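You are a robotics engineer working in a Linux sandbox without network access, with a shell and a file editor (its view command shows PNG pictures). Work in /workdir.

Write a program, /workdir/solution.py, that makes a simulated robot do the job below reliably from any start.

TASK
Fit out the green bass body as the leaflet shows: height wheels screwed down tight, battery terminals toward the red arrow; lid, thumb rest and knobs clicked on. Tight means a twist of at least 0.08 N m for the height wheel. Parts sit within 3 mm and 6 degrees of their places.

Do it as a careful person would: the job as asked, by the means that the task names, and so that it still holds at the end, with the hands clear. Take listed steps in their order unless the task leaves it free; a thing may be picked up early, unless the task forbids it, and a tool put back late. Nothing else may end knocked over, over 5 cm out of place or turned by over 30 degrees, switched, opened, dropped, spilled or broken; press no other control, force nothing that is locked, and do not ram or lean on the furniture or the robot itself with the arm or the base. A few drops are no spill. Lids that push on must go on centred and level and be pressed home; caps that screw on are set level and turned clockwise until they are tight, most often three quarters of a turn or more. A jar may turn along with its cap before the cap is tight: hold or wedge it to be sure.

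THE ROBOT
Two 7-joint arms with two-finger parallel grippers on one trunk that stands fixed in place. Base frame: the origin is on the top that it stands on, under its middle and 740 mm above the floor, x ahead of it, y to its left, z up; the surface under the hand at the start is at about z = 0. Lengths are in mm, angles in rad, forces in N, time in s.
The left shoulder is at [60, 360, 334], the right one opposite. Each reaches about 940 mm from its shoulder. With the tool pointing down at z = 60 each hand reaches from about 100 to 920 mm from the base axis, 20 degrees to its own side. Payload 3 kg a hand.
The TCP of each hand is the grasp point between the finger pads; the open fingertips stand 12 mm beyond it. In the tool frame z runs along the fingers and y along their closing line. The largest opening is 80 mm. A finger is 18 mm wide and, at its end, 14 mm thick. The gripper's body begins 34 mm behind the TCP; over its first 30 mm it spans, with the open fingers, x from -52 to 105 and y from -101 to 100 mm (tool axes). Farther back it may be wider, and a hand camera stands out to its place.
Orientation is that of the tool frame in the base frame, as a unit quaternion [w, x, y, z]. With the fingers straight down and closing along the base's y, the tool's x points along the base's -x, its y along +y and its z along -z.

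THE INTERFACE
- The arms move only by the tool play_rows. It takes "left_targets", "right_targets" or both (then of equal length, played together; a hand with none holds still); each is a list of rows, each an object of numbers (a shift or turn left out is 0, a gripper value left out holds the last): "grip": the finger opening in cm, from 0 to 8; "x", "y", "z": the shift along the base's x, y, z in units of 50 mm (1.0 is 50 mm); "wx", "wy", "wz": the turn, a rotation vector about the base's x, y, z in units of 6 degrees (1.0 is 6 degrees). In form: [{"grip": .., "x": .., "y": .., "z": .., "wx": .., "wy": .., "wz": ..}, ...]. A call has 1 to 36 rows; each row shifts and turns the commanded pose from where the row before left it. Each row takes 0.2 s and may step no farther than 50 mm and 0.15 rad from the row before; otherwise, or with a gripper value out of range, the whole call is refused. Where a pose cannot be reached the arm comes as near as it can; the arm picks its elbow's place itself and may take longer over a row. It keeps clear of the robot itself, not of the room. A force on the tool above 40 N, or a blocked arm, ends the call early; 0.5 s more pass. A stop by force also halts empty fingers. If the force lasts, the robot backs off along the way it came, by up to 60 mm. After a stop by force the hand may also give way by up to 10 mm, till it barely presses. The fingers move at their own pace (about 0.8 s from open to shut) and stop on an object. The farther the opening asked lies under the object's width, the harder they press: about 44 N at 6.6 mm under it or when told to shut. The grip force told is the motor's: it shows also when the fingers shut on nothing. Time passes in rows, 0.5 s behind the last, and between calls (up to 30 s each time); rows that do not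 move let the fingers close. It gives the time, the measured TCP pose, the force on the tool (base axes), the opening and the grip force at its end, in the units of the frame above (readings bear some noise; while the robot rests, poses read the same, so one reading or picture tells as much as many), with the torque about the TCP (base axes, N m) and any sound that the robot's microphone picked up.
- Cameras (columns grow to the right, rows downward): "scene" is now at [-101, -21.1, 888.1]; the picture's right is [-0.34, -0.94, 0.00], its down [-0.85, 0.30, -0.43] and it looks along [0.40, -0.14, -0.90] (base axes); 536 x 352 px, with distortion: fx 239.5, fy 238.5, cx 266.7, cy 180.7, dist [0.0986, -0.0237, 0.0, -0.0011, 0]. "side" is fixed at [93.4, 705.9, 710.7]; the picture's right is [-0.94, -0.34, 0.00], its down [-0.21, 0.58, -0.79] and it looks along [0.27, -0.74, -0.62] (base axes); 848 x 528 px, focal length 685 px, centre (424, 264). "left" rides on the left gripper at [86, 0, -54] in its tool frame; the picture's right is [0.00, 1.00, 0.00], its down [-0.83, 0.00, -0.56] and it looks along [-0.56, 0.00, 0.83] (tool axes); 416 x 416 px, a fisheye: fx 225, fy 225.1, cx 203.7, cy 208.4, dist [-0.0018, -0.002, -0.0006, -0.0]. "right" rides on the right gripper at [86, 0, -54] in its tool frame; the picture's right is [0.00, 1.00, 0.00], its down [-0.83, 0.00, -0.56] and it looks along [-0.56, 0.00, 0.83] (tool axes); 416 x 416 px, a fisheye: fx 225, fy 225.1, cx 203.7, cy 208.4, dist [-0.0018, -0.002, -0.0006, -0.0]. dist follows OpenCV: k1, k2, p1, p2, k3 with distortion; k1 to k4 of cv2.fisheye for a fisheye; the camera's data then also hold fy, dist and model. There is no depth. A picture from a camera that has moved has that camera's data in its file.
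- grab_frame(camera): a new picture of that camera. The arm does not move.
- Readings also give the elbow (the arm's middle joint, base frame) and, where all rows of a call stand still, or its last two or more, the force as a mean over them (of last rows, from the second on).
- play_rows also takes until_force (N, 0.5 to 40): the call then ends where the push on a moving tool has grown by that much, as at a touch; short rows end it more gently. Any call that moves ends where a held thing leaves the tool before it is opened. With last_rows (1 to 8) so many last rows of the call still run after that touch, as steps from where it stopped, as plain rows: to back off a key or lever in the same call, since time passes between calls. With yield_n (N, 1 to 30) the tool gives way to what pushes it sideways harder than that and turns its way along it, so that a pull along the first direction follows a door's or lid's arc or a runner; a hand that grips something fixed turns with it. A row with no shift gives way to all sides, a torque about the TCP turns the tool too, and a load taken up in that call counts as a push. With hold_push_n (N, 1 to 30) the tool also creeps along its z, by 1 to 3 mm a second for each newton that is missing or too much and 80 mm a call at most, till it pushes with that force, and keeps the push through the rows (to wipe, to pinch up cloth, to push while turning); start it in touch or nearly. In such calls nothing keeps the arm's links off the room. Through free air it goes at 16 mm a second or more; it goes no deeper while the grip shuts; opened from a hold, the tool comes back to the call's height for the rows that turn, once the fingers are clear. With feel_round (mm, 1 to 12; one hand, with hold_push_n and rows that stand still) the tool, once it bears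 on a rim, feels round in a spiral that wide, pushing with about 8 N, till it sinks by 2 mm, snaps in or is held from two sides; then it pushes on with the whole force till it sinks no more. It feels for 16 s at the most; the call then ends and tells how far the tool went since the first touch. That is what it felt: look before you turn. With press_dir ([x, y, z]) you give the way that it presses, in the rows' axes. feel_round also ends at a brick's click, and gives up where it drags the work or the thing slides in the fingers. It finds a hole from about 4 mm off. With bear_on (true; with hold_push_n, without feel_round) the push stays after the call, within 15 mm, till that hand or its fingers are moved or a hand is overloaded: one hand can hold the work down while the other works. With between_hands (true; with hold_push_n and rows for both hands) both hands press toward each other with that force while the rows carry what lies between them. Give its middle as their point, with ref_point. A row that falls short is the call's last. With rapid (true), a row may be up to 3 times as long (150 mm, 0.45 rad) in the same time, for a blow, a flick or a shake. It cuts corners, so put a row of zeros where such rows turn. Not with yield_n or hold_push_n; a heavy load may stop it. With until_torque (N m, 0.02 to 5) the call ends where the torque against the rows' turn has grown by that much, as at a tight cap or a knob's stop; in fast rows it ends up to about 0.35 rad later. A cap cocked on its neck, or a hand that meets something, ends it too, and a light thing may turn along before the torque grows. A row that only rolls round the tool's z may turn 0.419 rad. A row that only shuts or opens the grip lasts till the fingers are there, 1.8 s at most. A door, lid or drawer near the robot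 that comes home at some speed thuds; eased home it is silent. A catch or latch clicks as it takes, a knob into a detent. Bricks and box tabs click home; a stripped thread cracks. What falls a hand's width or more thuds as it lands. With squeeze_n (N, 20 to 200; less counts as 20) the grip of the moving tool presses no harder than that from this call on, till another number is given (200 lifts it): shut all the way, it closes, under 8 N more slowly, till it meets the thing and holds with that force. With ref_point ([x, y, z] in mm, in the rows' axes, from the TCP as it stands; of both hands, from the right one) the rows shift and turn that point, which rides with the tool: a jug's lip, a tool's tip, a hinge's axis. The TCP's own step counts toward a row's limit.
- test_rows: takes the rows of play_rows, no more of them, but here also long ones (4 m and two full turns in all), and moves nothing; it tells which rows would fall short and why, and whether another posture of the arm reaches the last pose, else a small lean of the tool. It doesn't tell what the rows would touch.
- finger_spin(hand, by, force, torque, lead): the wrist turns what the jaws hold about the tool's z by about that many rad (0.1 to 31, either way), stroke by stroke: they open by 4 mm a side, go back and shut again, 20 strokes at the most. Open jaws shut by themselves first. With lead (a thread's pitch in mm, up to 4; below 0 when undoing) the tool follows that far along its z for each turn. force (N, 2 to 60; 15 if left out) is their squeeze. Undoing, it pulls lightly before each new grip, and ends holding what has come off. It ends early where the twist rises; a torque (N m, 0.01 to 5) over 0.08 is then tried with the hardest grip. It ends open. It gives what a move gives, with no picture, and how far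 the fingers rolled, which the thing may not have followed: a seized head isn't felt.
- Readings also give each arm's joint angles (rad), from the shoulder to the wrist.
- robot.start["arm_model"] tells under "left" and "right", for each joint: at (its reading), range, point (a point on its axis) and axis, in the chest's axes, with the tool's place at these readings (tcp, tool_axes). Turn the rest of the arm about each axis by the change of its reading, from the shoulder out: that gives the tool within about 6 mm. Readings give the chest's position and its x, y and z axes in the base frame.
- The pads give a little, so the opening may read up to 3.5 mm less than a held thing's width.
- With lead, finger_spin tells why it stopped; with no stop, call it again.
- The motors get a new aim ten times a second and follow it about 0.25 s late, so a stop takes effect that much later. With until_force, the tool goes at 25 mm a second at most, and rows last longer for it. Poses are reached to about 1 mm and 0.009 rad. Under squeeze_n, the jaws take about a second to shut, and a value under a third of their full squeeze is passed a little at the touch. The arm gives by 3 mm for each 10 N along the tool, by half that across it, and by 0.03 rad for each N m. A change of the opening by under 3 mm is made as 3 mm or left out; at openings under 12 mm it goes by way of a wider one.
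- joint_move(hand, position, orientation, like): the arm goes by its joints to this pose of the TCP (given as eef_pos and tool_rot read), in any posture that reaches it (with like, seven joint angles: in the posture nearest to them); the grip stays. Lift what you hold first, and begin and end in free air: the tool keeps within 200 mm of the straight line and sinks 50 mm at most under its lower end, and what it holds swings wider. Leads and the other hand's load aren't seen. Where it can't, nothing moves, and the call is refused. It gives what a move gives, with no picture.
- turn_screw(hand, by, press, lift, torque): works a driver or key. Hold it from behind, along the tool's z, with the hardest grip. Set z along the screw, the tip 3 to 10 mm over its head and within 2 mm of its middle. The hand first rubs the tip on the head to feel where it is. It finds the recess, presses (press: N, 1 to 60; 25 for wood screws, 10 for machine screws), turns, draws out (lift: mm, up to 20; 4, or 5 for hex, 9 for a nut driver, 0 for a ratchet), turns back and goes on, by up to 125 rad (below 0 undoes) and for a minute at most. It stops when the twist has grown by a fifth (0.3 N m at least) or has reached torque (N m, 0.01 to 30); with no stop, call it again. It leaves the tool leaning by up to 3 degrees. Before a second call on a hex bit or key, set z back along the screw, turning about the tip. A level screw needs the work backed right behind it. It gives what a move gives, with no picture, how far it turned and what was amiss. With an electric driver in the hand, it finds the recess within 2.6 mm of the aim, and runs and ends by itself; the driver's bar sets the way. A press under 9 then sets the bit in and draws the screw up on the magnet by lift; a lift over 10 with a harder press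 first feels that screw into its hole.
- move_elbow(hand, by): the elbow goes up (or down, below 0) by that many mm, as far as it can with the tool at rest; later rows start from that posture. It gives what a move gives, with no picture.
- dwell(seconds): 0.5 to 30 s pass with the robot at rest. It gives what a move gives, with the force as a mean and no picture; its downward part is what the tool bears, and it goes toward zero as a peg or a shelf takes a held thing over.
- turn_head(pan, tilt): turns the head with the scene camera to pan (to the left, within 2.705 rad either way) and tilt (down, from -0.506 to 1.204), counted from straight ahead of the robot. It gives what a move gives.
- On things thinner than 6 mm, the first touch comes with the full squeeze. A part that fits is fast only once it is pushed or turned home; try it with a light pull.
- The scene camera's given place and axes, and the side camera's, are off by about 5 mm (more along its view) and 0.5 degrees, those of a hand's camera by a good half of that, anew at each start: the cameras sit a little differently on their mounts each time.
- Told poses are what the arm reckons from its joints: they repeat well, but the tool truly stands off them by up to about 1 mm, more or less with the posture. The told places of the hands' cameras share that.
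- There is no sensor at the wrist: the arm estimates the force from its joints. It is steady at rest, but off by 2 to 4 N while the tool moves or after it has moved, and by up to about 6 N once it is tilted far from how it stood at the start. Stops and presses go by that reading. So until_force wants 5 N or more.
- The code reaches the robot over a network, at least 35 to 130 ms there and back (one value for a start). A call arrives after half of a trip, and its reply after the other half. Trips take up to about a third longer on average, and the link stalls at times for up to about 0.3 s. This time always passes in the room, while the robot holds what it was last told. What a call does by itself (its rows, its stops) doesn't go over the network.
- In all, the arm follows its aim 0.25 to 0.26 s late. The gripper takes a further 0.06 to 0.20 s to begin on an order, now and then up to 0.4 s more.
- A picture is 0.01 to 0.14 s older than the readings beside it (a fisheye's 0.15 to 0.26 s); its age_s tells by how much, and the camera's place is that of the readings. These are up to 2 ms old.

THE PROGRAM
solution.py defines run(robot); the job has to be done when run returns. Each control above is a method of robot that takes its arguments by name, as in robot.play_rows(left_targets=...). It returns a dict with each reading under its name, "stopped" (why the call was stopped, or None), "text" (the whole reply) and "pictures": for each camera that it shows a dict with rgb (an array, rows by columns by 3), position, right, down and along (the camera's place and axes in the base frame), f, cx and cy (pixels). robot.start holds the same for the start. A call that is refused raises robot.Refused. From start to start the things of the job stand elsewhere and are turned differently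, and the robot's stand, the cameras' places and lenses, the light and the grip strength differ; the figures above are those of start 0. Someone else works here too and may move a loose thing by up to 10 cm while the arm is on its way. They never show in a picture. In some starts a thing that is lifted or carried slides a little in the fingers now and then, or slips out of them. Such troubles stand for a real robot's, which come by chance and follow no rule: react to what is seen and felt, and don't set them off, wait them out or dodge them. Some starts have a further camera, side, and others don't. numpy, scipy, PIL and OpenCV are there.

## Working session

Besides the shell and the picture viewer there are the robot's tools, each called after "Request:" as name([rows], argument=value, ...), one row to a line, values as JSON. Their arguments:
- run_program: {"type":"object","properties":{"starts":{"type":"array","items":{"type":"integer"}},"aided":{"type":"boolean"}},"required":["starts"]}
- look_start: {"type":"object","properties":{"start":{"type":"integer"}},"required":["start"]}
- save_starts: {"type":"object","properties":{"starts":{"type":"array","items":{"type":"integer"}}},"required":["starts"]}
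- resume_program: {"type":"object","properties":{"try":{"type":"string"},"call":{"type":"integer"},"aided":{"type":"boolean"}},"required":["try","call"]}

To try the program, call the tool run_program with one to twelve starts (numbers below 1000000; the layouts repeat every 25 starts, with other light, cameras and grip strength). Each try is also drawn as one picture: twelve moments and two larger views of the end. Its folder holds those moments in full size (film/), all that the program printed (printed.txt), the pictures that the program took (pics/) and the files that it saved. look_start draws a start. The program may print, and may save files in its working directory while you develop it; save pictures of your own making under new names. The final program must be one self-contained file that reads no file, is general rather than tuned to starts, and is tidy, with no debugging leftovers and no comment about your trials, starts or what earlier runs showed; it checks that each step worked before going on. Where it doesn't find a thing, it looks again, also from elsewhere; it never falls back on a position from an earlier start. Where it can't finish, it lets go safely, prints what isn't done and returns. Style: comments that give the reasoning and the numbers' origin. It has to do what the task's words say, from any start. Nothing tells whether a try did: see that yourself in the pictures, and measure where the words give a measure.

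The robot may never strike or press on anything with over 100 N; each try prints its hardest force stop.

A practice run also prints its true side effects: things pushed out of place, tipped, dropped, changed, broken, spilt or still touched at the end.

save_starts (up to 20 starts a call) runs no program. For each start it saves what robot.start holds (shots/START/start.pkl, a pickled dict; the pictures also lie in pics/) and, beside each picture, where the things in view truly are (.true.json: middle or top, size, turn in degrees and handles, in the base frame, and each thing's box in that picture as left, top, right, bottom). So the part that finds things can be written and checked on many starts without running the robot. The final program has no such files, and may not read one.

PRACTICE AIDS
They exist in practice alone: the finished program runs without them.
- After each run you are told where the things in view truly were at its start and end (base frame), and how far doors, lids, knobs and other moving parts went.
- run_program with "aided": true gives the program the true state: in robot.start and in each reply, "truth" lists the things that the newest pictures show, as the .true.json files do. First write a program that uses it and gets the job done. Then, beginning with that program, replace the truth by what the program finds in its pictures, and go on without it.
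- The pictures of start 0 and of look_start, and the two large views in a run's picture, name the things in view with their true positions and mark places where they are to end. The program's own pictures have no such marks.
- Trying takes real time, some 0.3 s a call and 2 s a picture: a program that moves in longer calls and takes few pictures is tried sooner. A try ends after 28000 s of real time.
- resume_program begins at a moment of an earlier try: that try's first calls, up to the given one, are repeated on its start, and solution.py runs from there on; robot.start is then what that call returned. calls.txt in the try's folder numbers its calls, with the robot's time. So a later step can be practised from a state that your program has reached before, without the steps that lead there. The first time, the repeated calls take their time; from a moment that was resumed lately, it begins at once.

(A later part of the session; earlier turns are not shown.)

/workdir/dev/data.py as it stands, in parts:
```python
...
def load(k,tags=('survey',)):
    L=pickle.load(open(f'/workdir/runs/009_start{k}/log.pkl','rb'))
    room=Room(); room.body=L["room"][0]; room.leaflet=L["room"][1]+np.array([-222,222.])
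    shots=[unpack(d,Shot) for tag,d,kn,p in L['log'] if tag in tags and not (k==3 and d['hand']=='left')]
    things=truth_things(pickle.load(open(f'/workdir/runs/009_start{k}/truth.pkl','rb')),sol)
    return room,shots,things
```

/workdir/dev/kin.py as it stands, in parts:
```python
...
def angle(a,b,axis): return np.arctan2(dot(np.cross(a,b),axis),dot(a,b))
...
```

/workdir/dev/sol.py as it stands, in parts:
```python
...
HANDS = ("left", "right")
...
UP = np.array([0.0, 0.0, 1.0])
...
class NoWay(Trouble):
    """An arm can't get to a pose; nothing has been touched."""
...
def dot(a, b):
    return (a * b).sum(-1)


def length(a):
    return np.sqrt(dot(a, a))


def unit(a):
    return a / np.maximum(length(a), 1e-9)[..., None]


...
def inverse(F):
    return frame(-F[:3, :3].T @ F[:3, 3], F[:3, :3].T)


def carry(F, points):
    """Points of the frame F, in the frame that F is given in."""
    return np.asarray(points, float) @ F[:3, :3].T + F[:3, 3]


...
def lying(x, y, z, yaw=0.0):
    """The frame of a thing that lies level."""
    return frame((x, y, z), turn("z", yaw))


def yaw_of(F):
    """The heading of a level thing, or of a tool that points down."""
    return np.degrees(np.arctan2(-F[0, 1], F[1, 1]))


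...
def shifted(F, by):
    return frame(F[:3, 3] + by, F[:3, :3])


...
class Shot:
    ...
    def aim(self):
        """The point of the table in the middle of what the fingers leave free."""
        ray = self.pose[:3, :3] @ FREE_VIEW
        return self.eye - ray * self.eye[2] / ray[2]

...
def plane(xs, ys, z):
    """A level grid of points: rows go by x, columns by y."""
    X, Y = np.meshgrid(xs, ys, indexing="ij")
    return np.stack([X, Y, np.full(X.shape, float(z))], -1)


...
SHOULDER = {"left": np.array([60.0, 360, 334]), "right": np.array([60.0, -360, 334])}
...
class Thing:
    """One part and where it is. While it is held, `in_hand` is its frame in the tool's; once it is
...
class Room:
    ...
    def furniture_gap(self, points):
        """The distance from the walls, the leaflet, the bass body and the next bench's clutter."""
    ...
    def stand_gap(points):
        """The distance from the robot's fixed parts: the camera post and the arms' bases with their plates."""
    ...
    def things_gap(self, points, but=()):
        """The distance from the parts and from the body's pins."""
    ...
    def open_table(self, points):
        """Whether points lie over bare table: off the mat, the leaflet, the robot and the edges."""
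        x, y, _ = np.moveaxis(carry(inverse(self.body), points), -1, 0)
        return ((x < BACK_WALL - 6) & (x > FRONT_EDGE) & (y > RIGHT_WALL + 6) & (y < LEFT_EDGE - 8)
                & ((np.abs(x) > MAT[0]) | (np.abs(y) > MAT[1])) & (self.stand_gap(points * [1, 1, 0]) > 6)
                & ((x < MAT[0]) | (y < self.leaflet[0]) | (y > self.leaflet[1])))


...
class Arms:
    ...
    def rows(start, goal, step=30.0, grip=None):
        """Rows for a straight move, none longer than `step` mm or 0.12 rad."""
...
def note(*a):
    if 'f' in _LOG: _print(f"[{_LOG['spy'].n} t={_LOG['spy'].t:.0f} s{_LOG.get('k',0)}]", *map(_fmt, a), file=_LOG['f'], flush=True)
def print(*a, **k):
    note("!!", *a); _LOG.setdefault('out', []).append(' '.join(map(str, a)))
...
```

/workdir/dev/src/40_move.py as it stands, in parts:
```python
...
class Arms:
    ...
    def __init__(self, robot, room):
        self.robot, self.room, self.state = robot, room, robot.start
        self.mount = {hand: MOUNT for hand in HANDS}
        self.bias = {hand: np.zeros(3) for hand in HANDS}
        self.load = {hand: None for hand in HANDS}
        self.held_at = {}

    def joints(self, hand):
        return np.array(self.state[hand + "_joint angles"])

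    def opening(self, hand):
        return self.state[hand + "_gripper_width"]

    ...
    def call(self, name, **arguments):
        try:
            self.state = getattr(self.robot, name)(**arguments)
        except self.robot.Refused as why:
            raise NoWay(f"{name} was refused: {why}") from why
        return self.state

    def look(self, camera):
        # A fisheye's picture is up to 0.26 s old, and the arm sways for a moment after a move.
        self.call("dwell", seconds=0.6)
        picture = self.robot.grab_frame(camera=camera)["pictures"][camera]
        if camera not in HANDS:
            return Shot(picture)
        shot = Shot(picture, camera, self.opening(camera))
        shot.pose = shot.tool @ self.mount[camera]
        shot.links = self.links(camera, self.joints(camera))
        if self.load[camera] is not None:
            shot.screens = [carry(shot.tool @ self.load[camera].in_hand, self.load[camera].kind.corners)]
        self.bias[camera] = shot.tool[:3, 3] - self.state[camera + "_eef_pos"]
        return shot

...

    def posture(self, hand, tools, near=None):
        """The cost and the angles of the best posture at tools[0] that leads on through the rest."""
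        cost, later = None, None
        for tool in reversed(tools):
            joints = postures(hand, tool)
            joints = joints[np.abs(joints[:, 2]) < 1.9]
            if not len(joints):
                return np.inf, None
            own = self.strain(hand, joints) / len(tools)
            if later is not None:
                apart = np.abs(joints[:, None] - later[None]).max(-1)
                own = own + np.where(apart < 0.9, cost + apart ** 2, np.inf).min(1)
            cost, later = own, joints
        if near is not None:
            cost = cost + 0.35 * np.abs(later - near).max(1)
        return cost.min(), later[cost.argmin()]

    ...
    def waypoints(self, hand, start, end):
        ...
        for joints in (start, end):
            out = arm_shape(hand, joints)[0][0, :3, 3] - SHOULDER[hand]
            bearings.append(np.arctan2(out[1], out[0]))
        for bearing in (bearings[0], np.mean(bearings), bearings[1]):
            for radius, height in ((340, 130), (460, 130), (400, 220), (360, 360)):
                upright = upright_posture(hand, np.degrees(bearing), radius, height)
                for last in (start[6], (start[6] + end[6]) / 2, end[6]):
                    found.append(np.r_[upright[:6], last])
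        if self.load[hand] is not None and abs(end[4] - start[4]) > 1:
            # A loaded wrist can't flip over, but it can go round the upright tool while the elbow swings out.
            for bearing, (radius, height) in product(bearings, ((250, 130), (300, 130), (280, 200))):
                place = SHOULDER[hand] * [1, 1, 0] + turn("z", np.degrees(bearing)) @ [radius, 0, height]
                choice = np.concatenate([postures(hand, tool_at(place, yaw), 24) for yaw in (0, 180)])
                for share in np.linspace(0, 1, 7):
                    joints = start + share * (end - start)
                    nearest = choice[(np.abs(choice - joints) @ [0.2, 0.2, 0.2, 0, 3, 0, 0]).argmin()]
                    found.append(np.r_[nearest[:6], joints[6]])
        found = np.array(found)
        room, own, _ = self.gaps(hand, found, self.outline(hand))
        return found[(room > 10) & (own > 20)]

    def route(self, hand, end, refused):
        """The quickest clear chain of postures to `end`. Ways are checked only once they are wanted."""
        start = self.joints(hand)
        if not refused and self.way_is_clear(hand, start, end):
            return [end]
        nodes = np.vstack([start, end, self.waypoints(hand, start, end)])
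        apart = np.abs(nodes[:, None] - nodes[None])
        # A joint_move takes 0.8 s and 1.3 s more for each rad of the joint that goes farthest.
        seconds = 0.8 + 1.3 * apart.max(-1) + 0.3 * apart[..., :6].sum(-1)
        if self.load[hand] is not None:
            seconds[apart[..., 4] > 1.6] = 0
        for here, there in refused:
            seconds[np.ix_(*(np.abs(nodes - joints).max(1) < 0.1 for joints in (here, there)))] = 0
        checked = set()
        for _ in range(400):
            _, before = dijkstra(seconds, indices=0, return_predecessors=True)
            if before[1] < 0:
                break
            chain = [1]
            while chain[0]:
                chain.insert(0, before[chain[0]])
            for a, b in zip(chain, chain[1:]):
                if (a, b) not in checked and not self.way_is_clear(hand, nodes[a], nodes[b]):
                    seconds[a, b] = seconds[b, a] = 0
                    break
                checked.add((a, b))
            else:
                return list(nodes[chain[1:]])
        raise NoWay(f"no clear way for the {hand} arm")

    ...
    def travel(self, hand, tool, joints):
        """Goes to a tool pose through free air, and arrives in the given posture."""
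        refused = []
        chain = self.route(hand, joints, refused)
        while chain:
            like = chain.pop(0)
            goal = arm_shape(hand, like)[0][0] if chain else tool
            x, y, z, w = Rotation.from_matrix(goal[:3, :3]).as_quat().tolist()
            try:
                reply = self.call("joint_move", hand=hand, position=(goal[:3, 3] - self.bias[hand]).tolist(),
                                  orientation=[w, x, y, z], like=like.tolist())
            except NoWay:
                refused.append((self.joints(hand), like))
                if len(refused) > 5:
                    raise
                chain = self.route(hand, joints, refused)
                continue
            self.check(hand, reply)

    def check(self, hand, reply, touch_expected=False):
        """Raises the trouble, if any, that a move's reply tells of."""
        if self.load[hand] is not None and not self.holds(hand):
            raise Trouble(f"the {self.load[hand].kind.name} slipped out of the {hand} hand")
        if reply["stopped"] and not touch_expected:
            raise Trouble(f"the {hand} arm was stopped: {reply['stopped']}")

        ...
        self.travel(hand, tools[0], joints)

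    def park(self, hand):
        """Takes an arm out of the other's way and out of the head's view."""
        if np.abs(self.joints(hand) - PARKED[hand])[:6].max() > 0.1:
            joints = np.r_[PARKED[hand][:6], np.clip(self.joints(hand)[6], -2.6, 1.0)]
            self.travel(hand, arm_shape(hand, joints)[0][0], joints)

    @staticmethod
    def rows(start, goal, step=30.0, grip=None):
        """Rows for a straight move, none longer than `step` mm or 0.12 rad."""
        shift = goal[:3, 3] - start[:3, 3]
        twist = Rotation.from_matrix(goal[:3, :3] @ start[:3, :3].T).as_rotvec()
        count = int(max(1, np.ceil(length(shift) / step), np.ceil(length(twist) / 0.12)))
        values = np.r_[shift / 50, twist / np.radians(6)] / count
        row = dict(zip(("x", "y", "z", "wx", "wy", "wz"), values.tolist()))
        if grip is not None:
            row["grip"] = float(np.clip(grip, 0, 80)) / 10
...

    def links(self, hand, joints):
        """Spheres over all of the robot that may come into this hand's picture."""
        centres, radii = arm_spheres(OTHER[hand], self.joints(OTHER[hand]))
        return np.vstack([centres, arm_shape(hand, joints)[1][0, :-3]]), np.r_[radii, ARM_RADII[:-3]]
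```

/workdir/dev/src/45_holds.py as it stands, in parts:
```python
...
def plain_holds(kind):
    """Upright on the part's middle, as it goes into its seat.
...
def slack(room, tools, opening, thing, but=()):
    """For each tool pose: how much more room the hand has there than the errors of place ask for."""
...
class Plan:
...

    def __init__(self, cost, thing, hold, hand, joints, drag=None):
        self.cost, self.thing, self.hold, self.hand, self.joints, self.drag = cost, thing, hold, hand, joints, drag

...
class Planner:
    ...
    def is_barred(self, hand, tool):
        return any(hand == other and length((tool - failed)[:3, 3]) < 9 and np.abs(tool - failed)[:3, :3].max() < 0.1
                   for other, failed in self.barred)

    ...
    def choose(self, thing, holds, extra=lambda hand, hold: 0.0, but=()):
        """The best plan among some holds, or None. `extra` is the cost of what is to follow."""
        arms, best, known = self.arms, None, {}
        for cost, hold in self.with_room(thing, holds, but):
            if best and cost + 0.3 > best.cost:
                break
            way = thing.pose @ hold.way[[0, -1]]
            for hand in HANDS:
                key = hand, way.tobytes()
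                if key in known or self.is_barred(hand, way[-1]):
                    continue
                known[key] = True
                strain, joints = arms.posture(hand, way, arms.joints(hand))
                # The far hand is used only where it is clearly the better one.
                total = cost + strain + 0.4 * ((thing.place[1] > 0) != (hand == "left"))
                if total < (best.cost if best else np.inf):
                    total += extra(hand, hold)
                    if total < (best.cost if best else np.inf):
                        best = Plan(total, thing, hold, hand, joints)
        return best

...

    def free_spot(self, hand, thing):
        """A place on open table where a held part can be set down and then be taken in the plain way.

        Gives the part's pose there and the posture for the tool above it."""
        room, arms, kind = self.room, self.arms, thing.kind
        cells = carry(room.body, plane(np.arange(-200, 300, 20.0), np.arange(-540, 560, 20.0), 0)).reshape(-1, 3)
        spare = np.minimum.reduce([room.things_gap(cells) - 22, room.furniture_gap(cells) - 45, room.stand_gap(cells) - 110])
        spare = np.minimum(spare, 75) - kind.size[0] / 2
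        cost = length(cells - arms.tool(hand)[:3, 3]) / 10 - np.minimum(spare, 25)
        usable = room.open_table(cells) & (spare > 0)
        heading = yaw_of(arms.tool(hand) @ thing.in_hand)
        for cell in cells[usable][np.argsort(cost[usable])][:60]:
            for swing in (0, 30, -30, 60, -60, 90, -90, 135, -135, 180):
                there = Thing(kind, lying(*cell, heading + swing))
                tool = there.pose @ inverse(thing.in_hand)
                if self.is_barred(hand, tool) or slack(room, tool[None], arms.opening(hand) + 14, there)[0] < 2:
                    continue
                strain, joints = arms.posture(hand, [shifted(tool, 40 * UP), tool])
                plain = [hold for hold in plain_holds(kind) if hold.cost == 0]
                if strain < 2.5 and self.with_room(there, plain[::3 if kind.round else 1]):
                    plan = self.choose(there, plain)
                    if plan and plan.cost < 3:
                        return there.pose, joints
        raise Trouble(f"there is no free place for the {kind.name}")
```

Request:
run_program(starts=[1], aided=true)

```text
start 1: the program ran to its end; ended at 152 s after 134 calls; force stops 0; side effects: none; picture: runs/012_start1/film.png
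truly, at the start (base frame, mm): pickup pad middle [239.0, -439.0, 6.0], turned -4.0 degrees; soapbar pickup middle [598.0, -404.0, 10.0], turned -120.0 degrees; pickup pad middle [434.0, -517.0, 6.0], turned -62.0 degrees; soapbar pickup middle [557.0, -544.0, 10.0], turned 97.0 degrees; bridge bar middle [441.0, 179.0, 6.0], turned 79.0 degrees; saddle middle [644.0, 250.0, 8.0], turned -163.0 degrees; saddle middle [544.0, 142.0, 8.0], turned 128.0 degrees; saddle middle [113.0, 83.0, 8.0], turned -119.0 degrees; saddle middle [369.0, 303.0, 8.0], turned 109.0 degrees; tailpiece middle [226.0, 195.0, 7.0], turned -86.0 degrees; nine-volt battery middle [143.0, -466.0, 9.0], turned 141.0 degrees; height wheel middle [63.0, -55.0, 4.0], turned 109.0 degrees; height wheel middle [317.0, 180.0, 4.0], turned 73.0 degrees; battery lid middle [386.0, -410.0, 7.0], turned 86.0 degrees; wooden thumb rest middle [455.0, 289.0, 8.0], turned -75.0 degrees; black knurled knob middle [560.0, 315.0, 9.0], turned 101.0 degrees
truly, at the end (base frame, mm): pickup pad middle [239.0, -439.0, 6.0], turned -4.0 degrees; soapbar pickup middle [598.0, -404.0, 10.0], turned -120.0 degrees; pickup pad middle [434.0, -517.0, 6.0], turned -62.0 degrees; soapbar pickup middle [557.0, -544.0, 10.0], turned 97.0 degrees; bridge bar middle [441.0, 179.0, 6.0], turned 79.0 degrees; saddle middle [644.0, 250.0, 8.0], turned -163.0 degrees; saddle middle [544.0, 142.0, 8.0], turned 128.0 degrees; saddle middle [113.0, 83.0, 8.0], turned -119.0 degrees; saddle middle [369.0, 303.0, 8.0], turned 109.0 degrees; tailpiece middle [226.0, 195.0, 7.0], turned -86.0 degrees; nine-volt battery middle [143.0, -466.0, 9.0], turned 141.0 degrees; height wheel middle [63.0, -55.0, 4.0], turned 109.0 degrees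; height wheel middle [317.0, 180.0, 4.0], turned 73.0 degrees; battery lid middle [386.0, -410.0, 7.0], turned 86.0 degrees; wooden thumb rest middle [455.0, 289.0, 8.0], turned -75.0 degrees; black knurled knob middle [560.0, 315.0, 9.0], turned 101.0 degrees
done None troubles 0 sim 152.2 real 117 []
```

```bash
cd /workdir; cat > /tmp/an.py <<'E'
import pickle,numpy as np
from scipy.spatial.transform import Rotation as R
np.set_printoptions(precision=2,suppress=True,linewidth=190)
o=pickle.load(open('runs/012_start1/out.pkl','rb')); c=np.array([335,0,150.,0,0,0]); rows=[]
for t,v,p,q,r in o:
    c=c+v; w=np.degrees((R.from_quat(np.roll(r,-1))*R.from_quat([0,1,0,0]).inv()).as_rotvec())
    rows.append((t,c.copy(),np.r_[p,w]))
    if t not in('rand','rot'): print(t,c,np.r_[p,w]-c)
for tag,axes in(('rand',(0,1)),('rot',(3,4,5))):
    A=np.array([(c,m) for t,c,m in rows if t==tag]); print(tag,'mean',(A[:,1]-A[:,0]).mean(0),'sd',(A[:,1]-A[:,0]).std(0))
    for ax in axes:
        k=np.argsort(A[:,0,ax]); print(ax,' '.join(f'{a-round(A[:,0,ax].mean()):.1f}:{b-round(A[:,0,ax].mean()):.1f}' for a,b in A[k][:,:,ax]))
E
python3 /tmp/an.py
```

```text
start [335.   0. 150.   0.   0.   0.] [-0.4  -0.3   0.    0.11 -0.11  0.  ]
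zero [335.  -0. 150.   0.   0.   0.] [ 0.2   0.    0.   -0.23 -0.11  0.23]
many [336.2  -0.  150.    0.    0.    0. ] [-1.1   0.1   0.   -0.23 -0.11  0.23]
back [335.  -0. 155.   0.   0.   0.] [-1.1   0.5  -0.4  -0.23 -0.11  0.23]
back [335.  -0. 150.   0.   0.   0.] [-0.9  -0.1  -0.2  -0.23 -0.11  0.23]
many [339.2  -0.  150.    0.    0.    0. ] [-2.1  -0.3  -0.2  -0.23 -0.11  0.23]
back [335.  -0. 155.   0.   0.   0.] [-2.4   0.4  -0.3  -0.23 -0.11  0.23]
back [335.  -0. 150.   0.   0.   0.] [-2.2   0.2  -0.1  -0.23 -0.11  0.23]
many [342.8  -0.  150.    0.    0.    0. ] [-2.1  -0.3   0.4  -0.23 -0.11  0.23]
back [335.  -0. 155.   0.   0.   0.] [-1.4   0.7   0.1  -0.23 -0.11  0.23]
back [335.  -0. 150.   0.   0.   0.] [-1.    0.   -0.1  -0.23 -0.11  0.23]
many [344.99  -0.   150.     0.     0.     0.  ] [-2.49 -0.2   0.4  -0.23 -0.11  0.23]
back [334.99  -0.   155.     0.     0.     0.  ] [-2.19  0.6   0.1  -0.23 -0.11  0.23]
back [334.99  -0.   150.     0.     0.     0.  ] [-1.99  0.2  -0.1  -0.23 -0.11  0.23]
many [334.99  -0.   150.     0.     0.     0.6 ] [-2.09  0.2  -0.1  -0.23 -0.11  0.09]
back [334.99  -0.   155.     0.     0.     0.  ] [-2.09  0.5   0.   -0.23 -0.11  0.23]
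back [334.99  -0.   150.     0.     0.     0.  ] [-1.99 -0.2  -0.4  -0.23 -0.11  0.23]
many [334.99  -0.   150.     0.     0.     1.2 ] [-1.99 -0.2  -0.4  -0.23 -0.11  0.06]
back [334.99  -0.   155.     0.     0.     0.  ] [-2.09  0.2  -0.1  -0.23 -0.11  0.23]
back [334.99  -0.   150.     0.     0.     0.  ] [-1.99 -0.1   0.4  -0.23 -0.11  0.23]
many [334.99  -0.   150.     0.     0.     4.2 ] [-2.09 -0.1   0.2  -0.23 -0.11  0.04]
back [334.99  -0.   155.     0.     0.     0.  ] [-2.39 -0.1   0.2  -0.23 -0.11  0.23]
back [334.99  -0.   150.     0.     0.     0.  ] [-2.49 -0.1  -0.5  -0.23 -0.11  0.23]
rand mean [-0.01  0.03  0.01  0.    0.   -0.  ] sd [0.31 0.3  0.32 0.   0.   0.01]
0 -1.9:-1.7 -1.9:-2.2 -1.8:-1.6 -1.8:-1.4 -1.7:-2.1 -1.6:-1.9 -1.5:-1.5 -1.5:-1.4 -1.5:-1.6 -1.4:-1.1 -1.2:-0.7 -1.1:-0.9 -1.1:-1.1 -1.0:-1.1 -0.9:-0.8 -0.8:-0.7 -0.8:-0.7 -0.8:-0.5 -0.7:-1.1 -0.6:-0.8 -0.5:-0.6 -0.4:-0.1 -0.4:-0.7 -0.3:0.1 -0.2:-0.5 -0.2:-0.1 -0.2:-0.1 -0.1:-0.5 -0.1:-0.2 0.0:-0.3 0.1:-0.4 0.1:0.2 0.2:0.0 0.3:0.6 0.3:-0.4 0.4:0.9 0.4:0.3 0.5:0.0 0.5:0.9 0.5:-0.4 0.5:0.2 0.5:0.6 0.7:0.3 0.7:1.1 0.8:0.6 0.8:1.1 0.9:1.2 0.9:0.7 1.0:1.0 1.0:1.0 1.1:1.4 1.2:1.2 1.2:1.5 1.3:1.2 1.3:1.2 1.3:1.6 1.4:1.1 1.4:1.5 1.5:1.7 1.5:1.2 1.6:1.8 1.6:1.8 1.7:1.6 1.7:1.9 1.7:2.1 1.8:1.1 1.8:1.7 1.9:1.6 1.9:1.9 2.0:2.3
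1 -2.0:-1.7 -1.9:-1.8 -1.9:-1.7 -1.9:-2.0 -1.9:-1.7 -1.8:-2.0 -1.8:-2.1 -1.7:-2.1 -1.7:-1.6 -1.6:-1.6 -1.5:-1.5 -1.4:-1.4 -1.3:-1.2 -1.2:-1.0 -1.1:-1.3 -1.1:-0.9 -1.0:-0.9 -1.0:-1.1 -0.9:-1.2 -0.8:-0.6 -0.8:-0.8 -0.7:-0.6 -0.6:-0.6 -0.6:-0.3 -0.5:-0.5 -0.5:-0.5 -0.4:-0.0 -0.3:-0.5 -0.3:-0.3 -0.3:-0.2 -0.3:-0.2 -0.2:0.2 -0.0:-0.0 0.1:0.5 0.2:0.0 0.2:0.3 0.2:0.3 0.2:-0.1 0.2:0.7 0.3:0.9 0.5:0.3 0.5:0.2 0.6:0.4 0.6:0.1 0.7:-0.0 0.9:0.2 0.9:1.0 0.9:1.0 0.9:1.0 0.9:1.8 1.1:1.1 1.2:0.9 1.3:1.6 1.3:1.4 1.5:1.7 1.6:1.5 1.6:2.0 1.7:1.7 1.7:1.6 1.7:2.4 1.7:1.4 1.7:1.2 1.7:1.4 1.8:2.1 1.8:1.6 1.8:2.0 1.9:2.1 1.9:1.9 1.9:2.4 2.0:1.9
rot mean [-0.01  0.02 -0.07 -0.02  0.03 -0.  ] sd [0.28 0.23 0.31 0.18 0.13 0.13]
3 -1.1:-1.1 -1.0:-1.0 -1.0:-0.8 -1.0:-1.1 -1.0:-0.8 -0.9:-0.7 -0.8:-0.9 -0.8:-0.6 -0.8:-0.9 -0.8:-0.6 -0.8:-0.7 -0.7:-0.6 -0.7:-0.8 -0.4:-0.6 -0.4:-0.3 -0.4:-0.1 -0.2:-0.3 -0.2:-0.2 -0.1:-0.3 0.1:-0.1 0.1:0.1 0.1:-0.1 0.2:0.3 0.4:0.3 0.5:0.2 0.5:0.6 0.6:0.7 0.6:0.9 0.7:0.6 0.7:0.6 0.7:0.9 0.7:0.7 0.8:0.7 0.9:0.9 0.9:0.7 0.9:0.6 1.0:1.0 1.1:0.7 1.1:0.9 1.2:1.4
4 -1.2:-1.3 -1.1:-1.3 -1.0:-1.0 -1.0:-1.0 -1.0:-1.0 -0.8:-1.0 -0.8:-0.7 -0.7:-0.7 -0.5:-0.6 -0.2:-0.2 -0.2:-0.2 -0.2:0.1 -0.1:0.0 -0.1:0.0 0.0:0.1 0.1:0.2 0.2:0.1 0.2:0.2 0.2:0.3 0.2:0.5 0.3:0.3 0.4:0.5 0.4:0.5 0.4:0.6 0.4:0.1 0.5:0.7 0.5:0.7 0.7:0.7 0.7:0.7 0.8:0.9 0.8:0.7 0.8:0.9 0.9:0.9 0.9:1.1 0.9:0.9 1.1:1.3 1.1:1.0 1.1:1.0 1.2:1.1 1.2:1.1
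5 -1.2:-1.1 -1.0:-1.0 -1.0:-0.7 -1.0:-0.9 -0.9:-0.7 -0.7:-0.7 -0.6:-0.5 -0.5:-0.5 -0.5:-0.6 -0.4:-0.5 -0.4:-0.5 -0.3:-0.1 -0.3:-0.3 -0.3:-0.2 -0.2:0.0 -0.2:-0.2 -0.1:0.0 0.0:0.0 0.0:-0.1 0.0:0.0 0.0:0.1 0.0:0.0 0.2:0.1 0.2:0.2 0.2:0.5 0.4:0.5 0.5:0.5 0.7:0.7 0.7:0.7 0.7:0.5 0.8:0.8 0.8:0.8 0.9:0.8 1.0:0.8 1.0:0.8 1.0:1.0 1.0:0.7 1.0:0.9 1.1:0.8 1.1:1.1
```

```bash
cd /workdir/dev; python3 - <<'E'
p='src/40_move.py'; s=open(p).read()
a=s.index("        if self.load[hand] is not None and abs(end[4] - start[4]) > 1:"); b=s.index("        found = np.array(found)\n        room, own, _")
s=s[:a]+s[b:]
s=s.replace('''        if self.load[hand] is not None:
            seconds[apart[..., 4] > 1.6] = 0
''','')
s=s.replace('''        self.held_at = {}
''','''        self.held_at = {}
        # Each move lands some 0.3 mm off its aim, by chance. Rows are therefore counted from the
        # last aim: counted from the reading, they would carry that error on into the next move.
        self.aim = {hand: self.tool(hand) for hand in HANDS}
''')
s=s.replace('''        self.bias[camera] = shot.tool[:3, 3] - self.state[camera + "_eef_pos"]
''','''        drift = (shot.tool - self.tool(camera))[:3, 3]
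        self.bias[camera], self.aim[camera] = self.bias[camera] + drift, shifted(self.aim[camera], drift)
''')
s=s.replace('''    def posture(self, hand, tools, near=None):
        """The cost and the angles of the best posture at tools[0] that leads on through the rest."""
''','''    def posture(self, hand, tools, near=None, wrist=None):
        """The cost and the angles of the best posture at tools[0] that leads on through the rest.

        Close to its base an arm has to turn its wrist over, and with a load it can't turn it back;
        `wrist` keeps the fifth joint near that angle."""
''')
s=s.replace('''            joints = joints[np.abs(joints[:, 2]) < 1.9]
''','''            joints = joints[(np.abs(joints[:, 2]) < 1.9) & (wrist is None or np.abs(joints[:, 4] - wrist) < 1.2)]
''')
s=s.replace('''                chain = self.route(hand, joints, refused)
                continue
            self.check(hand, reply)
''','''                chain = self.route(hand, joints, refused)
                continue
            self.aim[hand] = self.tool(hand) if reply["stopped"] else goal
            self.check(hand, reply)
''')
a=s.index("    @staticmethod\n    def rows("); b=s.index("    def links(self")
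s=s[:a]+'''    def rows(self, hand, goals, step, grip=None):
        """Rows for straight moves through these poses, none longer than `step` mm or 0.12 rad."""
        rows, jaws = [], {} if grip is None else {"grip": float(np.clip(grip, 0, 80)) / 10}
        for start, goal in zip([self.aim[hand], *goals], goals):
            shift = goal[:3, 3] - start[:3, 3]
            twist = Rotation.from_matrix(goal[:3, :3] @ start[:3, :3].T).as_rotvec()
            count = int(max(1, np.ceil(length(shift) / step), np.ceil(length(twist) / 0.12)))
            # The robot rounds each row to 0.1 mm. Rounding the stations instead keeps that from adding up.
            for part in np.diff(np.round(np.outer(np.arange(count + 1) / count, shift), 1), axis=0):
                values = np.r_[part / 50, twist / np.radians(6) / count].tolist()
                rows.append(dict(zip(("x", "y", "z", "wx", "wy", "wz"), values), **jaws))
        return rows

    def slide(self, hand, *goals, step=30.0, grip=None, pressing=False, **options):
        """Moves straight through these poses. Where it is `pressing`, the tool may stay behind its aim."""
        start, rows = self.aim[hand], self.rows(hand, goals, step, grip)
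        for first in range(0, len(rows), 36):
            reply = self.call("play_rows", **{hand + "_targets": rows[first:first + 36]}, **options)
            if reply["stopped"]:
                break
        short = (self.tool(hand) - goals[-1])[:3, 3]
        if "row's line" in (reply["stopped"] or ""):
            way = unit((goals[-1] - start)[:3, 3])
            self.aim[hand] = shifted(goals[-1], way * dot(short, way))
        elif reply["stopped"] or length(short) > 4 and not (pressing or options):
            note("RESYNC", short)
            self.aim[hand] = self.tool(hand)
        else:
            self.aim[hand] = goals[-1]
        self.check(hand, reply, touch_expected=bool(options))

    def shift(self, hand, by, step=15.0, **options):
        self.slide(hand, shifted(self.aim[hand], by), step=step, **options)

    def grip(self, hand, opening, **options):
        self.call("play_rows", **{hand + "_targets": [{"grip": float(np.clip(opening, 0, 80)) / 10}]}, **options)

    def can_follow(self, hand, tools):
        """Whether the robot itself expects to get through these poses, one after the other."""
        rows = self.rows(hand, tools, 20)[:36]
        return "would fall short" not in self.robot.test_rows(**{hand + "_targets": rows})["text"]

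'''+s[b:]
open(p,'w').write(s)

p='src/45_holds.py'; s=open(p).read()
s=s.replace("strain, joints = arms.posture(hand, way, arms.joints(hand))","strain, joints = arms.posture(hand, way, arms.joints(hand), 0 if hold.plain else None)")
s=s.replace("self.cost, self.thing, self.hold, self.hand, self.joints, self.drag = cost, thing, hold, hand, joints, drag","self.cost, self.thing, self.hold, self.hand, self.joints = cost, thing, hold, hand, joints\n        self.drag = None  # the shift, where the part is to be dragged\n        self.frees = None  # the other part, where this one is only in the way")
s=s.replace("def __init__(self, cost, thing, hold, hand, joints, drag=None):","def __init__(self, cost, thing, hold, hand, joints):")
a=s.index("    def free_spot(")
s=s[:a]+'''    def free_spot(self, hand, thing, extra, away_from=None):
        """A place on open table where a held part can be set down and then be taken in the plain way.

        Gives the part's pose there and the posture for the tool above it. Failing such a place, it
        gives the one nearest to the middle of the bench that the arm can get to as it is."""
        room, arms, kind = self.room, self.arms, thing.kind
        cells = carry(room.body, plane(np.arange(-260, 300, 20.0), np.arange(-540, 560, 20.0), 0)).reshape(-1, 3)
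        spare = np.minimum.reduce([room.things_gap(cells) - 22, room.furniture_gap(cells) - 45, room.stand_gap(cells) - 100])
        spare = np.minimum(spare, 75) - kind.size[0] / 2
        usable = room.open_table(cells) & (spare > 0) & (length(cells - SHOULDER[hand]) < 760)
        if away_from is not None:
            usable &= length(cells - away_from.place) > 140
        # With its wrist the right way up, an arm gets no nearer to its own axis than 320 mm.
        cramped = np.maximum(335 - length((cells - SHOULDER[hand])[:, :2]), 0)
        cost = length(cells - arms.tool(hand)[:3, 3]) / 10 - np.minimum(spare, 25) + np.minimum(cramped, 40) / 2
        heading, wrist = yaw_of(arms.tool(hand) @ thing.in_hand), arms.joints(hand)[4]
        plain, fallback = [hold for hold in plain_holds(kind) if hold.cost == 0], None
        for cell in cells[usable][np.argsort(cost[usable])][:120]:
            for swing in (0, 30, -30, 60, -60, 90, -90, 135, -135, 180):
                there = Thing(kind, lying(*cell, heading + swing))
                tool = there.pose @ inverse(thing.in_hand)
                if self.is_barred(hand, tool) or slack(room, tool[None], arms.opening(hand) + 14, there)[0] < 2:
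                    continue
                strain, joints = arms.posture(hand, [shifted(tool, 40 * UP), tool], wrist=wrist)
                if strain < 3.5:
                    plan = self.choose(there, plain, extra)
                    if plan and plan.cost < 4.5:
                        return there.pose, joints
                    fallback = fallback or (there.pose, joints)
        if fallback is None:
            raise NoWay(f"there is no free place for the {kind.name}")
        return fallback
'''
s=s.replace('''Failing such a place, it
        gives the one nearest to the middle of the bench that the arm can get to as it is."""''','''Failing such a place, it
        gives any that the arm can get to."""''')
open(p,'w').write(s)
E
grep -n "settle\|arms.play\|arms.rows\|\.slide(" src/50_survey.py
```

```text
(no output)
```

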